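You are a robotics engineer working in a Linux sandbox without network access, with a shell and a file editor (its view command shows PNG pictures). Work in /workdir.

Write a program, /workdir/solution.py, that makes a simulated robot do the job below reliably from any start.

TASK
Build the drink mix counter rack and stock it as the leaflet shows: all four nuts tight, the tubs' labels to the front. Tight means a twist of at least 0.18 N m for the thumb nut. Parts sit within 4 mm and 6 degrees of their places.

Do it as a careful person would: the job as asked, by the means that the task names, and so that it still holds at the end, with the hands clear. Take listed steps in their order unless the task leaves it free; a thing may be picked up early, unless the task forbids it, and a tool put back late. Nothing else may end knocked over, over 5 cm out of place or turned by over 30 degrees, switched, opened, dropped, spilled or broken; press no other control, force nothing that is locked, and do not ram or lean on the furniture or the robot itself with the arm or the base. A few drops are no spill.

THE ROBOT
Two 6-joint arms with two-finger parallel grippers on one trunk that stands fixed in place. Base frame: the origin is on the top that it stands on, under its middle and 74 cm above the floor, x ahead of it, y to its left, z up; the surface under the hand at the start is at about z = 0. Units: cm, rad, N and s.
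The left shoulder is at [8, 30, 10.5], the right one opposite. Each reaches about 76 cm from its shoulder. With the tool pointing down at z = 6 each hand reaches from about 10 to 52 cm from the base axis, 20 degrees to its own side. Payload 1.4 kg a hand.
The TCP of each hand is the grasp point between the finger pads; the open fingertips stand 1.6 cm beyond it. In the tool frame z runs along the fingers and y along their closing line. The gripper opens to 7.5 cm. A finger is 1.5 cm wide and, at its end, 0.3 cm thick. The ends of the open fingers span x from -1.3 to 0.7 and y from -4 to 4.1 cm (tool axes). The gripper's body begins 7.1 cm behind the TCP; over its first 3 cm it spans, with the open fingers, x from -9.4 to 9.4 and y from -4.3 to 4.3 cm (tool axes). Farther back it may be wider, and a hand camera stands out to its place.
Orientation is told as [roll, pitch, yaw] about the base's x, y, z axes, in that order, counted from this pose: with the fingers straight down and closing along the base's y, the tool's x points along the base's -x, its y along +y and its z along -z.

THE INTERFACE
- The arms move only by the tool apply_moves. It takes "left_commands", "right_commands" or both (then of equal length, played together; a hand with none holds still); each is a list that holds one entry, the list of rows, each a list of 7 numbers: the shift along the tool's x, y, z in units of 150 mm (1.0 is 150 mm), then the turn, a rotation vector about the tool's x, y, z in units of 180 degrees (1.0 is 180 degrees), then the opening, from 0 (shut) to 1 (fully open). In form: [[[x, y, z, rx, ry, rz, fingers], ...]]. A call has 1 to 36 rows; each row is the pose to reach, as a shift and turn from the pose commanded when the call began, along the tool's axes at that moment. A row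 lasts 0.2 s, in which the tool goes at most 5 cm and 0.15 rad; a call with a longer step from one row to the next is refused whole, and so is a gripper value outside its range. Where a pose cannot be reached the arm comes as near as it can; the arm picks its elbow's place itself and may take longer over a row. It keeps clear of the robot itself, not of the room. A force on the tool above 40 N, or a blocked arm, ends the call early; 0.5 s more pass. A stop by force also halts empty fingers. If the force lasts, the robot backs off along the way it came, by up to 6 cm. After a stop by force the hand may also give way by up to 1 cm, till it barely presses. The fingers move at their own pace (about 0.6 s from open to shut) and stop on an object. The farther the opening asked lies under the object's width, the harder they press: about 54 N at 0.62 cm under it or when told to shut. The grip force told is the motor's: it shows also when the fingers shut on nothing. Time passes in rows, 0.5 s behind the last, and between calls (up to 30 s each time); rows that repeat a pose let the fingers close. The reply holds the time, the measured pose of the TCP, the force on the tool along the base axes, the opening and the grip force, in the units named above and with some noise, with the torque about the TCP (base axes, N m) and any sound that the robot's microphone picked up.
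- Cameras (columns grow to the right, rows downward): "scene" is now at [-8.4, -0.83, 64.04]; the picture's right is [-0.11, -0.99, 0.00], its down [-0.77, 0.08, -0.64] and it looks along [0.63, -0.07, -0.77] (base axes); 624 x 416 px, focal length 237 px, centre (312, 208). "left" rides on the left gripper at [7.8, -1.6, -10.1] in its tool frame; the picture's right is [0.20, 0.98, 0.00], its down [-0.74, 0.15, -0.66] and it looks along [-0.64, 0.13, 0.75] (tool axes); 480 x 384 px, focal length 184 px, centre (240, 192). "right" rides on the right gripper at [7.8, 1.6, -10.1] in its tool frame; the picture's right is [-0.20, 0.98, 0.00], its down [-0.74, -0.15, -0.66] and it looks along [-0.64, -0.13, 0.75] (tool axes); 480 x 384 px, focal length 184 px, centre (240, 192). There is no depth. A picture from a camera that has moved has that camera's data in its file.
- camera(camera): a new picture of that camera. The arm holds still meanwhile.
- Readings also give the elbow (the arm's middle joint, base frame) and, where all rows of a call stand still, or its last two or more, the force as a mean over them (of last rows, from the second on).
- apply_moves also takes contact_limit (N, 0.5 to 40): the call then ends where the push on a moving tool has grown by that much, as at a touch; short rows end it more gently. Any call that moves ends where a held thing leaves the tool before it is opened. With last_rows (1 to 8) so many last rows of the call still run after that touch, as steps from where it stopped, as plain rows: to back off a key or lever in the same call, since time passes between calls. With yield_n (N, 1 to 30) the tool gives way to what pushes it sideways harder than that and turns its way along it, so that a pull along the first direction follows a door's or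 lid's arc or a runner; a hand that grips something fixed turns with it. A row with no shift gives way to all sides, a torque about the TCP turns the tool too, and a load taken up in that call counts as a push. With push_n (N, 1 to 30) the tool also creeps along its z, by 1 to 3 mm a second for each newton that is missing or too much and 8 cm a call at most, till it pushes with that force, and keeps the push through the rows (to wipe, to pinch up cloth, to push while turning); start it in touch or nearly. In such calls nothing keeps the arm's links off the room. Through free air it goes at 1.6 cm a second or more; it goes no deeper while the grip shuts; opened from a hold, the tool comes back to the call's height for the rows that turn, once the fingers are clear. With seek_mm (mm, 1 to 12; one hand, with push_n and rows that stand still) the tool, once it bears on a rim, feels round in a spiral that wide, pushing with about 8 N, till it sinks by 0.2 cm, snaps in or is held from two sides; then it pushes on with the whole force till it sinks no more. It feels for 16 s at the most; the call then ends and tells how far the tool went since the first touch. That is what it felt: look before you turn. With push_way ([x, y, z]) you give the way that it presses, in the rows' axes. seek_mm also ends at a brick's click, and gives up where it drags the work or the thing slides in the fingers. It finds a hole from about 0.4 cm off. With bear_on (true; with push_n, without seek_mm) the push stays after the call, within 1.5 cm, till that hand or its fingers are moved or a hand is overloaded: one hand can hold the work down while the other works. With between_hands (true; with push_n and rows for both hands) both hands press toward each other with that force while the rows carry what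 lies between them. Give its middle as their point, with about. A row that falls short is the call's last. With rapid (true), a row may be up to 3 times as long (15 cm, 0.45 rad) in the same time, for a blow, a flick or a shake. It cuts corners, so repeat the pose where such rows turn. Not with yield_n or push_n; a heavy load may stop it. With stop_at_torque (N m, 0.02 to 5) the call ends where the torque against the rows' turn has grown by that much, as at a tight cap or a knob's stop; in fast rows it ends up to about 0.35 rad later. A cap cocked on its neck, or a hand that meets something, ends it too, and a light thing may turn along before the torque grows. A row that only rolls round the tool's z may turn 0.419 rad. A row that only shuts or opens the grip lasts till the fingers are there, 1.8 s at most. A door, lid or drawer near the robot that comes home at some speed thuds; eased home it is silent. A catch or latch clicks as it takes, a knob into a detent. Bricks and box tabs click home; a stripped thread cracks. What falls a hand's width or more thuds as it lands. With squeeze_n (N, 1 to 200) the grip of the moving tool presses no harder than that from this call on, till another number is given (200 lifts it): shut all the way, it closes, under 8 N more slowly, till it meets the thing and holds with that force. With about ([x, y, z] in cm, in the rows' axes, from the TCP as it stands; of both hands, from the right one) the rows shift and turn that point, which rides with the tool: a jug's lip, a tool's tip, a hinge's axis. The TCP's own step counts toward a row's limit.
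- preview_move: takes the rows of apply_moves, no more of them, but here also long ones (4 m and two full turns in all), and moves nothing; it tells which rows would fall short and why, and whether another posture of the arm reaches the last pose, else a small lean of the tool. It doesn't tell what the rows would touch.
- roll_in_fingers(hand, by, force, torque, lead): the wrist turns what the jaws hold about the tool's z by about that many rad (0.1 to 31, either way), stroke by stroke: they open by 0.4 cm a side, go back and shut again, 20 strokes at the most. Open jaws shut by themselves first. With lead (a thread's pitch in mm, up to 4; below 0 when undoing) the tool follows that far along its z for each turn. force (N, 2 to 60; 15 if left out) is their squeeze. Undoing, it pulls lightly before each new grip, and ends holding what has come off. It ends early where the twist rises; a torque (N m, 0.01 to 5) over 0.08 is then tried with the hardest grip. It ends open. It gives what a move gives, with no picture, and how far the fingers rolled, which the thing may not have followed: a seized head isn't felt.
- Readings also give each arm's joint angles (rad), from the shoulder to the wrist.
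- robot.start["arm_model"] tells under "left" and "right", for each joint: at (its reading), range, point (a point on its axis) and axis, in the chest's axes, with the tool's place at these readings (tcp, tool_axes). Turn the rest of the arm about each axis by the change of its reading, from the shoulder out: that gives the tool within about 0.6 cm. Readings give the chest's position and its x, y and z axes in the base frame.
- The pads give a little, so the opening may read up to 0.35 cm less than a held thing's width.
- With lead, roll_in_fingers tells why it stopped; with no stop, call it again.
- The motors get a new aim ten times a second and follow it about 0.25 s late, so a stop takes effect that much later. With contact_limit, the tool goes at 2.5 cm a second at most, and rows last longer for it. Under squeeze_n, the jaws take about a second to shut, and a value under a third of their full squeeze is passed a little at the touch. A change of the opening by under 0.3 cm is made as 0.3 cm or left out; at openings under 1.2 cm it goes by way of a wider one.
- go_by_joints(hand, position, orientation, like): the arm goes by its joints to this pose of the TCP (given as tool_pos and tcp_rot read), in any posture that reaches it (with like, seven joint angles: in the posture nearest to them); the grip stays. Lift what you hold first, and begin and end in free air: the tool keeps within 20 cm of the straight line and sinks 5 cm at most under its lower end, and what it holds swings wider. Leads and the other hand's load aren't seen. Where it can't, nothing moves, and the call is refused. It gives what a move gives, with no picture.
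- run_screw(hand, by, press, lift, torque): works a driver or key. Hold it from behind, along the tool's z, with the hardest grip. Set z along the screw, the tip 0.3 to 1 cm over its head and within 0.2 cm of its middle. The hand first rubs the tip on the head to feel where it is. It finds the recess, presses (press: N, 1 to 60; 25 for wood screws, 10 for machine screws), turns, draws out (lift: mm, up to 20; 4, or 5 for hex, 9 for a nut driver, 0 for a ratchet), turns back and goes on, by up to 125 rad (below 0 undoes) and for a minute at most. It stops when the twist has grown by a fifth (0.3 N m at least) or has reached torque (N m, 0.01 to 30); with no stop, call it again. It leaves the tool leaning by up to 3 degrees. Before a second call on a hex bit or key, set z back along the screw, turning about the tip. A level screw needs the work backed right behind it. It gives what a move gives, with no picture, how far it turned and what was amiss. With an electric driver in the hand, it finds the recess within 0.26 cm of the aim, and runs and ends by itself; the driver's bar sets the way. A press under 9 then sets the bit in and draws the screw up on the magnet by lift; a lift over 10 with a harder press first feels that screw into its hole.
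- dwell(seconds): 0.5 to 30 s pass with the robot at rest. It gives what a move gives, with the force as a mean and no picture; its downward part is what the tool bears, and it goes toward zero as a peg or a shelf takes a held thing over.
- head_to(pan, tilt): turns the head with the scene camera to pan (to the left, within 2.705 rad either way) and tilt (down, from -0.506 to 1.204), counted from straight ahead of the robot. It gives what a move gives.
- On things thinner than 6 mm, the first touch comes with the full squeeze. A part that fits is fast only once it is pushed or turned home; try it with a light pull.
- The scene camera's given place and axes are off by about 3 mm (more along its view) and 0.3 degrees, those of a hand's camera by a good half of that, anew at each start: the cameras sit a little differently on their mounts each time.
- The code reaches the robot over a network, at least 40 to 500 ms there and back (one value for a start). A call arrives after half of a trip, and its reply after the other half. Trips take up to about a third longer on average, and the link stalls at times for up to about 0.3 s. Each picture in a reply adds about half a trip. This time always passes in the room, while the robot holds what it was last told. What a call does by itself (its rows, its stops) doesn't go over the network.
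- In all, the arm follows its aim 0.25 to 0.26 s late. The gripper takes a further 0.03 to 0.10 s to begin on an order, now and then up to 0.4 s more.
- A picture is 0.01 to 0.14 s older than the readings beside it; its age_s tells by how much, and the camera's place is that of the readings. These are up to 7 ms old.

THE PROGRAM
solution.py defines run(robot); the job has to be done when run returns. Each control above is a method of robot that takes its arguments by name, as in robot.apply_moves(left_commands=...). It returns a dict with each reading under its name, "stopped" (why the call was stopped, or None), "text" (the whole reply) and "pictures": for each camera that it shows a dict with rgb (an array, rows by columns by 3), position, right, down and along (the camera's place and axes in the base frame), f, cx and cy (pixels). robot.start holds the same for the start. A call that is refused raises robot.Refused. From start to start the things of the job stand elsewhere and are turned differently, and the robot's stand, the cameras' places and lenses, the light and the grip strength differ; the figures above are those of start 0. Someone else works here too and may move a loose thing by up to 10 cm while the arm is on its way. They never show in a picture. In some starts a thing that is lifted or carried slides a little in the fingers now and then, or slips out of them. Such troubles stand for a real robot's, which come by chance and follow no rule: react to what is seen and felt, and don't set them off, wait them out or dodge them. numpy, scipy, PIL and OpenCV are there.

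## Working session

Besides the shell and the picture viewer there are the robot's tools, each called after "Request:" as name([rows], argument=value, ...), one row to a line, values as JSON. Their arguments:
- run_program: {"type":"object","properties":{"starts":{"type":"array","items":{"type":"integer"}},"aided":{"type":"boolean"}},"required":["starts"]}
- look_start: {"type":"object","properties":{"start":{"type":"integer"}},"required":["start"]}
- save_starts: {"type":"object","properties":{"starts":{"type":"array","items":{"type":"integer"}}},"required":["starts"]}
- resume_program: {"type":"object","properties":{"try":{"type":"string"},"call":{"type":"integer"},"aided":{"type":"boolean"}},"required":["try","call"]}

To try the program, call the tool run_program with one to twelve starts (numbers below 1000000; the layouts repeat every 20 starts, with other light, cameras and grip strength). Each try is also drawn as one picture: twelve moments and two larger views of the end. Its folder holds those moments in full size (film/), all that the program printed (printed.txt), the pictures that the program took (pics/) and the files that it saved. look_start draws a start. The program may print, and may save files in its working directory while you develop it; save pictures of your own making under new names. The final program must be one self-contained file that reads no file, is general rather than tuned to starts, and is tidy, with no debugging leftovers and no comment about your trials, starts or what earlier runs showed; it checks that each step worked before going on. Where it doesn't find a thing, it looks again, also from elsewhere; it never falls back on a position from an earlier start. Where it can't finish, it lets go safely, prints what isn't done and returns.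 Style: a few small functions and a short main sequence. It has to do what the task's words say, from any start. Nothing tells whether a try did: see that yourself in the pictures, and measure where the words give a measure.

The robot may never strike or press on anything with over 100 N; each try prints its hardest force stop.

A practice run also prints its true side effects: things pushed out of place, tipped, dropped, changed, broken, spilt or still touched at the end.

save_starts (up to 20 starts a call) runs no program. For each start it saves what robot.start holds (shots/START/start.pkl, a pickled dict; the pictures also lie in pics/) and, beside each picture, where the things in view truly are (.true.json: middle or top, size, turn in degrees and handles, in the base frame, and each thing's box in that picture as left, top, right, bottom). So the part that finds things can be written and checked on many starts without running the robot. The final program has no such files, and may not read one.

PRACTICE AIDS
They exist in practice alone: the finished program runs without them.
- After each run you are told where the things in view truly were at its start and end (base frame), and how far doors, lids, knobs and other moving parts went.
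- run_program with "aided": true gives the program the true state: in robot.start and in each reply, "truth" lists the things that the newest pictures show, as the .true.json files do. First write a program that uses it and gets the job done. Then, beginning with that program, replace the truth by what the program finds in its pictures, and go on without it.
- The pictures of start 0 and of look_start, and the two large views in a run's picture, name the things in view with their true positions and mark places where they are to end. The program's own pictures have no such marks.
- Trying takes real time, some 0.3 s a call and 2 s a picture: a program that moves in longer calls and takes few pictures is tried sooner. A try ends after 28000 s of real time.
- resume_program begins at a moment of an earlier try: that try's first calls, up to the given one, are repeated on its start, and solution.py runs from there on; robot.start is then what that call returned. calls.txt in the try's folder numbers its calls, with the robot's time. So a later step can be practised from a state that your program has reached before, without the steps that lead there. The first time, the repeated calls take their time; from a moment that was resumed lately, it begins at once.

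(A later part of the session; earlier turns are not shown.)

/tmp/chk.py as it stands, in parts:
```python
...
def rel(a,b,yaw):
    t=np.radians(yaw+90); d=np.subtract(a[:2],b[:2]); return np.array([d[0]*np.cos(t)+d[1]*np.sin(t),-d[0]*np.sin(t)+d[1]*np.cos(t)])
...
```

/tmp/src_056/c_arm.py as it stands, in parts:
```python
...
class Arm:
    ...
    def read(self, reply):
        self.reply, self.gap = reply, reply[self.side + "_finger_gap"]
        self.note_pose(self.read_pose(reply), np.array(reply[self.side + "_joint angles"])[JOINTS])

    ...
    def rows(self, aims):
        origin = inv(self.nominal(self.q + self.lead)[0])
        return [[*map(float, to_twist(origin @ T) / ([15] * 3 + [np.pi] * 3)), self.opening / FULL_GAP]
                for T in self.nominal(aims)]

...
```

View /tmp/m4.png

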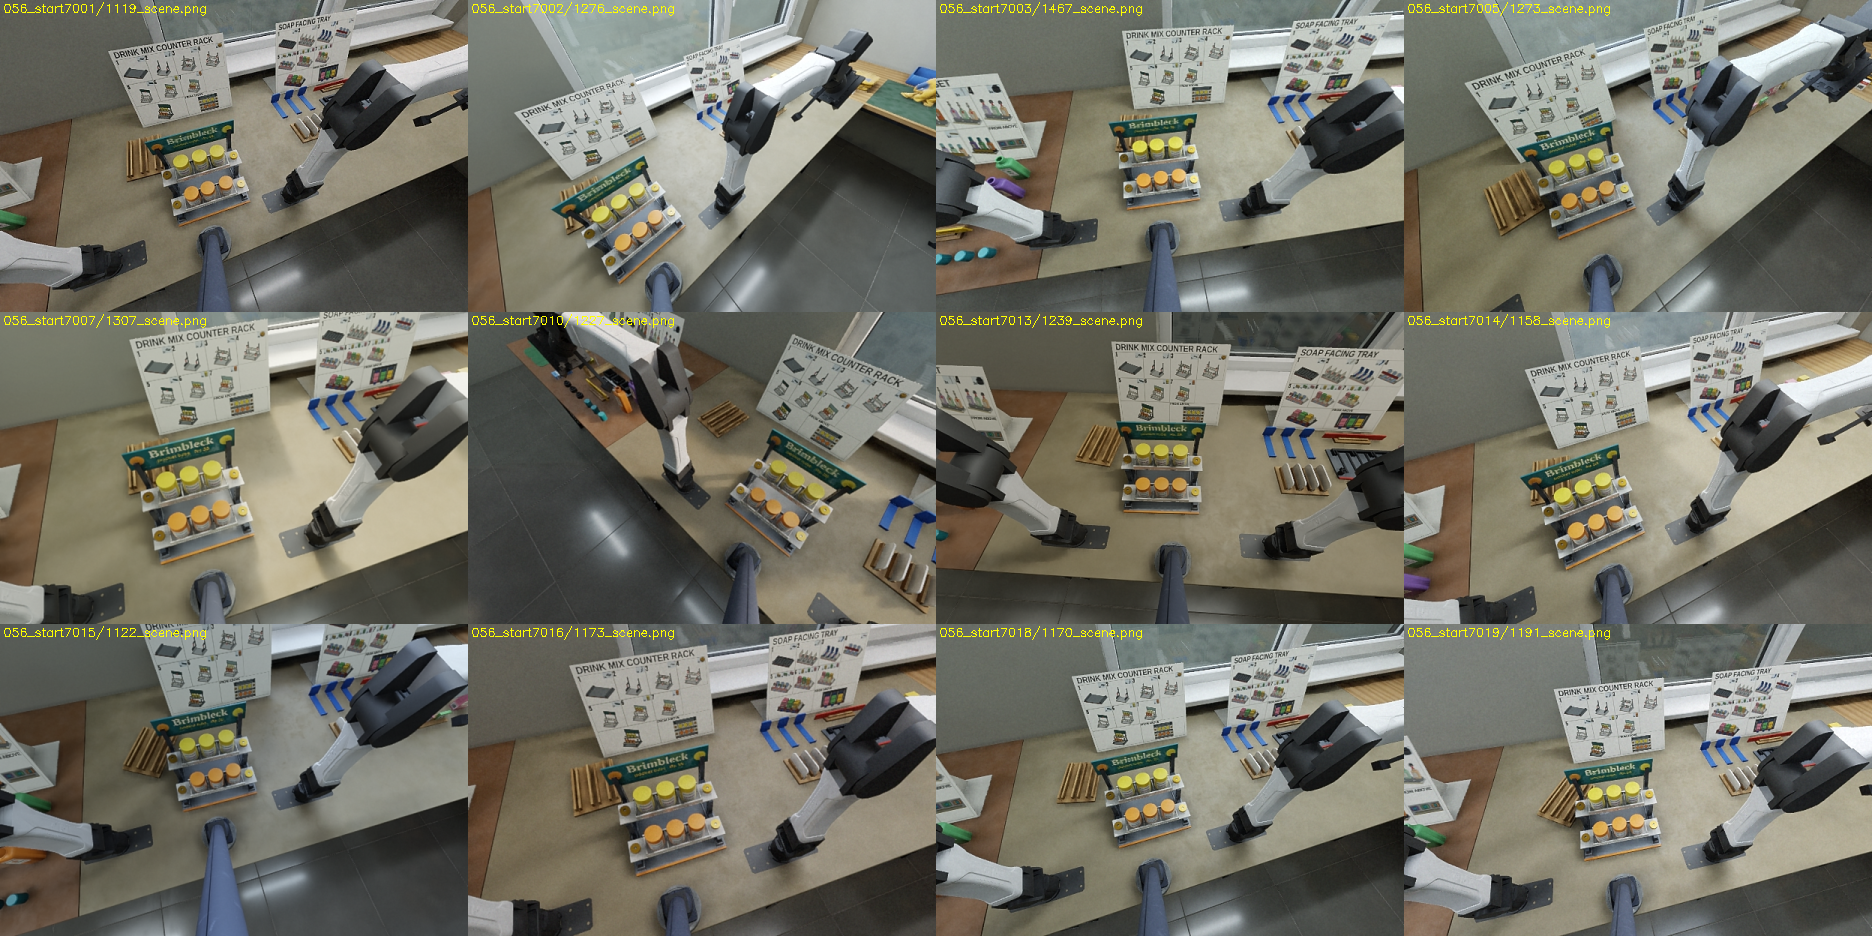

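View /workdir/runs/056_start7003/film.png

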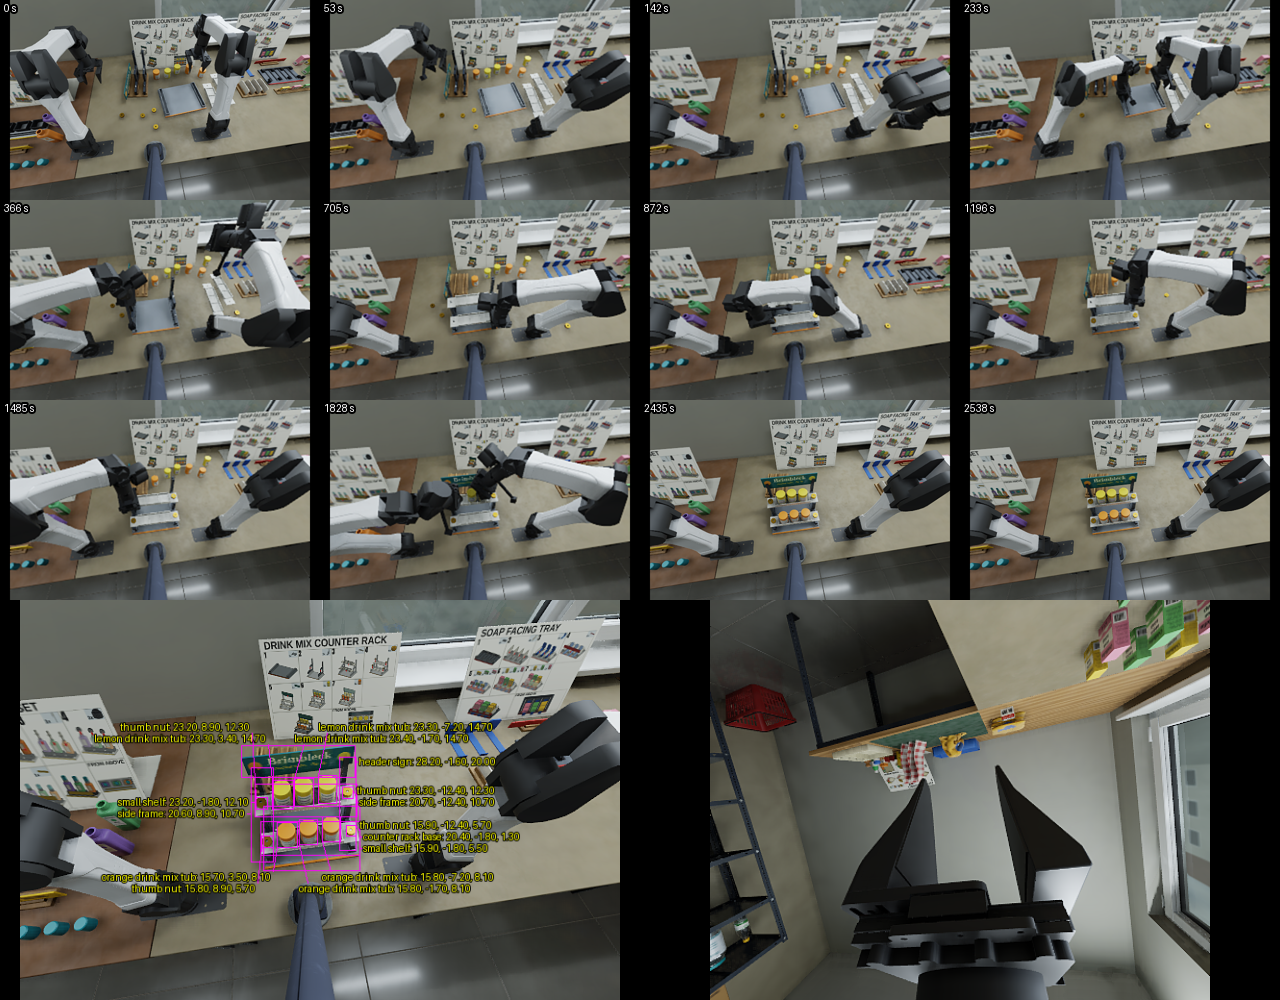

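```bash
cd /workdir && grep -n "POCKET\b.*=\|POCKET,\|CHANNEL_Y.*=\|^STEPS" src/a_shapes.py; cat > /tmp/chk3.py <<'EOF'
import io,contextlib
with contextlib.redirect_stdout(io.StringIO()):
    exec(open('/tmp/chk.py').read()); D0=D
    exec(open('/tmp/chk2.py').read())
A={**D0,**D}; rows=[]
for k,v in A.items():
    f=sorted(v[1:3],key=lambda p:p[1]); y=np.degrees(np.arctan2(f[1][1]-f[0][1],f[1][0]-f[0][0]))-180
    y=(y+v[0][3])/2; mid=np.mean([p[:2] for p in f],0)
    for i,p in enumerate(v[6:]):
        s=rel(p,v[4+i//3],y); q=min((0,5.35,-5.35),key=lambda q:abs(s[1]-q))
        b=rel(p,v[0],y); m=rel(p,mid,y)
        rows.append((k,i//3,q,s[0],s[1]-q,b[0],b[1]-q,m[0],m[1]-q,*rel(v[4+i//3],v[0],y)))
R=np.array(rows); np.set_printoptions(precision=2,suppress=True,linewidth=150)
for l in (0,1):
    r=R[R[:,1]==l]; print('level',l,'vs shelf mean',r[:,3:5].mean(0),'sd',r[:,3:5].std(0),'vs base',r[:,5:7].mean(0),r[:,5:7].std(0),'shelf vs base',r[:,9:].mean(0),r[:,9:].std(0))
    for q in (-5.35,0,5.35): x=r[r[:,2]==q]; print('   ',q,x[:,3:5].mean(0),x[:,3:5].std(0))
nom=np.array([R[R[:,1]==l][:,9].mean() for l in (0,1)])[R[:,1].astype(int)]
es=np.hypot(R[:,3],R[:,4]); eb=np.hypot(R[:,5]-nom,R[:,6])
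for j in np.argsort(-es)[:8]: print(int(R[j,0]),R[j,1:5],'vs shelf %.2f vs base %.2f'%(es[j],eb[j]))
print('max vs base',eb.max().round(2),R[eb.argmax(),0])
EOF
python /tmp/chk3.py
```

```text
205:PLATE, CHANNEL_TOP, CHANNEL_Y = 1.0, 2.6, 0.28
206:STEPS = {"lower": (-4.8, 3.6), "upper": (2.62, 10.2)}
209:SHELF_FLOOR, POCKET = 0.4, 5.35
level 0 vs shelf mean [0.05 0.02] sd [0.12 0.15] vs base [-4.52  0.01] [0.12 0.13] shelf vs base [-4.57 -0.01] [0.05 0.07]
    -5.35 [ 0.08 -0.02] [0.12 0.14]
    0 [0.03 0.04] [0.11 0.15]
    5.35 [0.05 0.04] [0.13 0.13]
level 1 vs shelf mean [0.1  0.03] sd [0.13 0.11] vs base [ 2.9  -0.01] [0.12 0.09] shelf vs base [ 2.8  -0.04] [0.08 0.06]
    -5.35 [ 0.15 -0.02] [0.1  0.09]
    0 [0.05 0.05] [0.15 0.09]
    5.35 [0.1  0.07] [0.13 0.12]
7001 [ 1.    0.    0.4  -0.09] vs shelf 0.41 vs base 0.33
7001 [ 1.    5.35  0.39 -0.04] vs shelf 0.39 vs base 0.30
7007 [ 0.   -5.35  0.18  0.35] vs shelf 0.39 vs base 0.31
7016 [1.   5.35 0.29 0.25] vs shelf 0.38 vs base 0.21
6010 [ 0.   -5.35  0.32  0.14] vs shelf 0.35 vs base 0.31
7002 [ 0.    5.35 -0.01 -0.35] vs shelf 0.35 vs base 0.27
7002 [ 1.   -5.35  0.3  -0.16] vs shelf 0.34 vs base 0.22
7001 [0.   0.   0.09 0.3 ] vs shelf 0.32 vs base 0.27
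max vs base 0.4 6011.0
```

```bash
cd /workdir && wc -l solution.py && python3 -c "import ast;ast.parse(open('solution.py').read());print('parses')" && for f in runs/056_*/solution.py; do cmp solution.py "$f" && echo "same as $f"; done | head -3; grep -n "open(\|pickle\|np.load\|truth\|imwrite\|\.save(" solution.py | head
```

```text
2823 solution.py
parses
same as runs/056_start7001/solution.py
same as runs/056_start7002/solution.py
same as runs/056_start7003/solution.py
```

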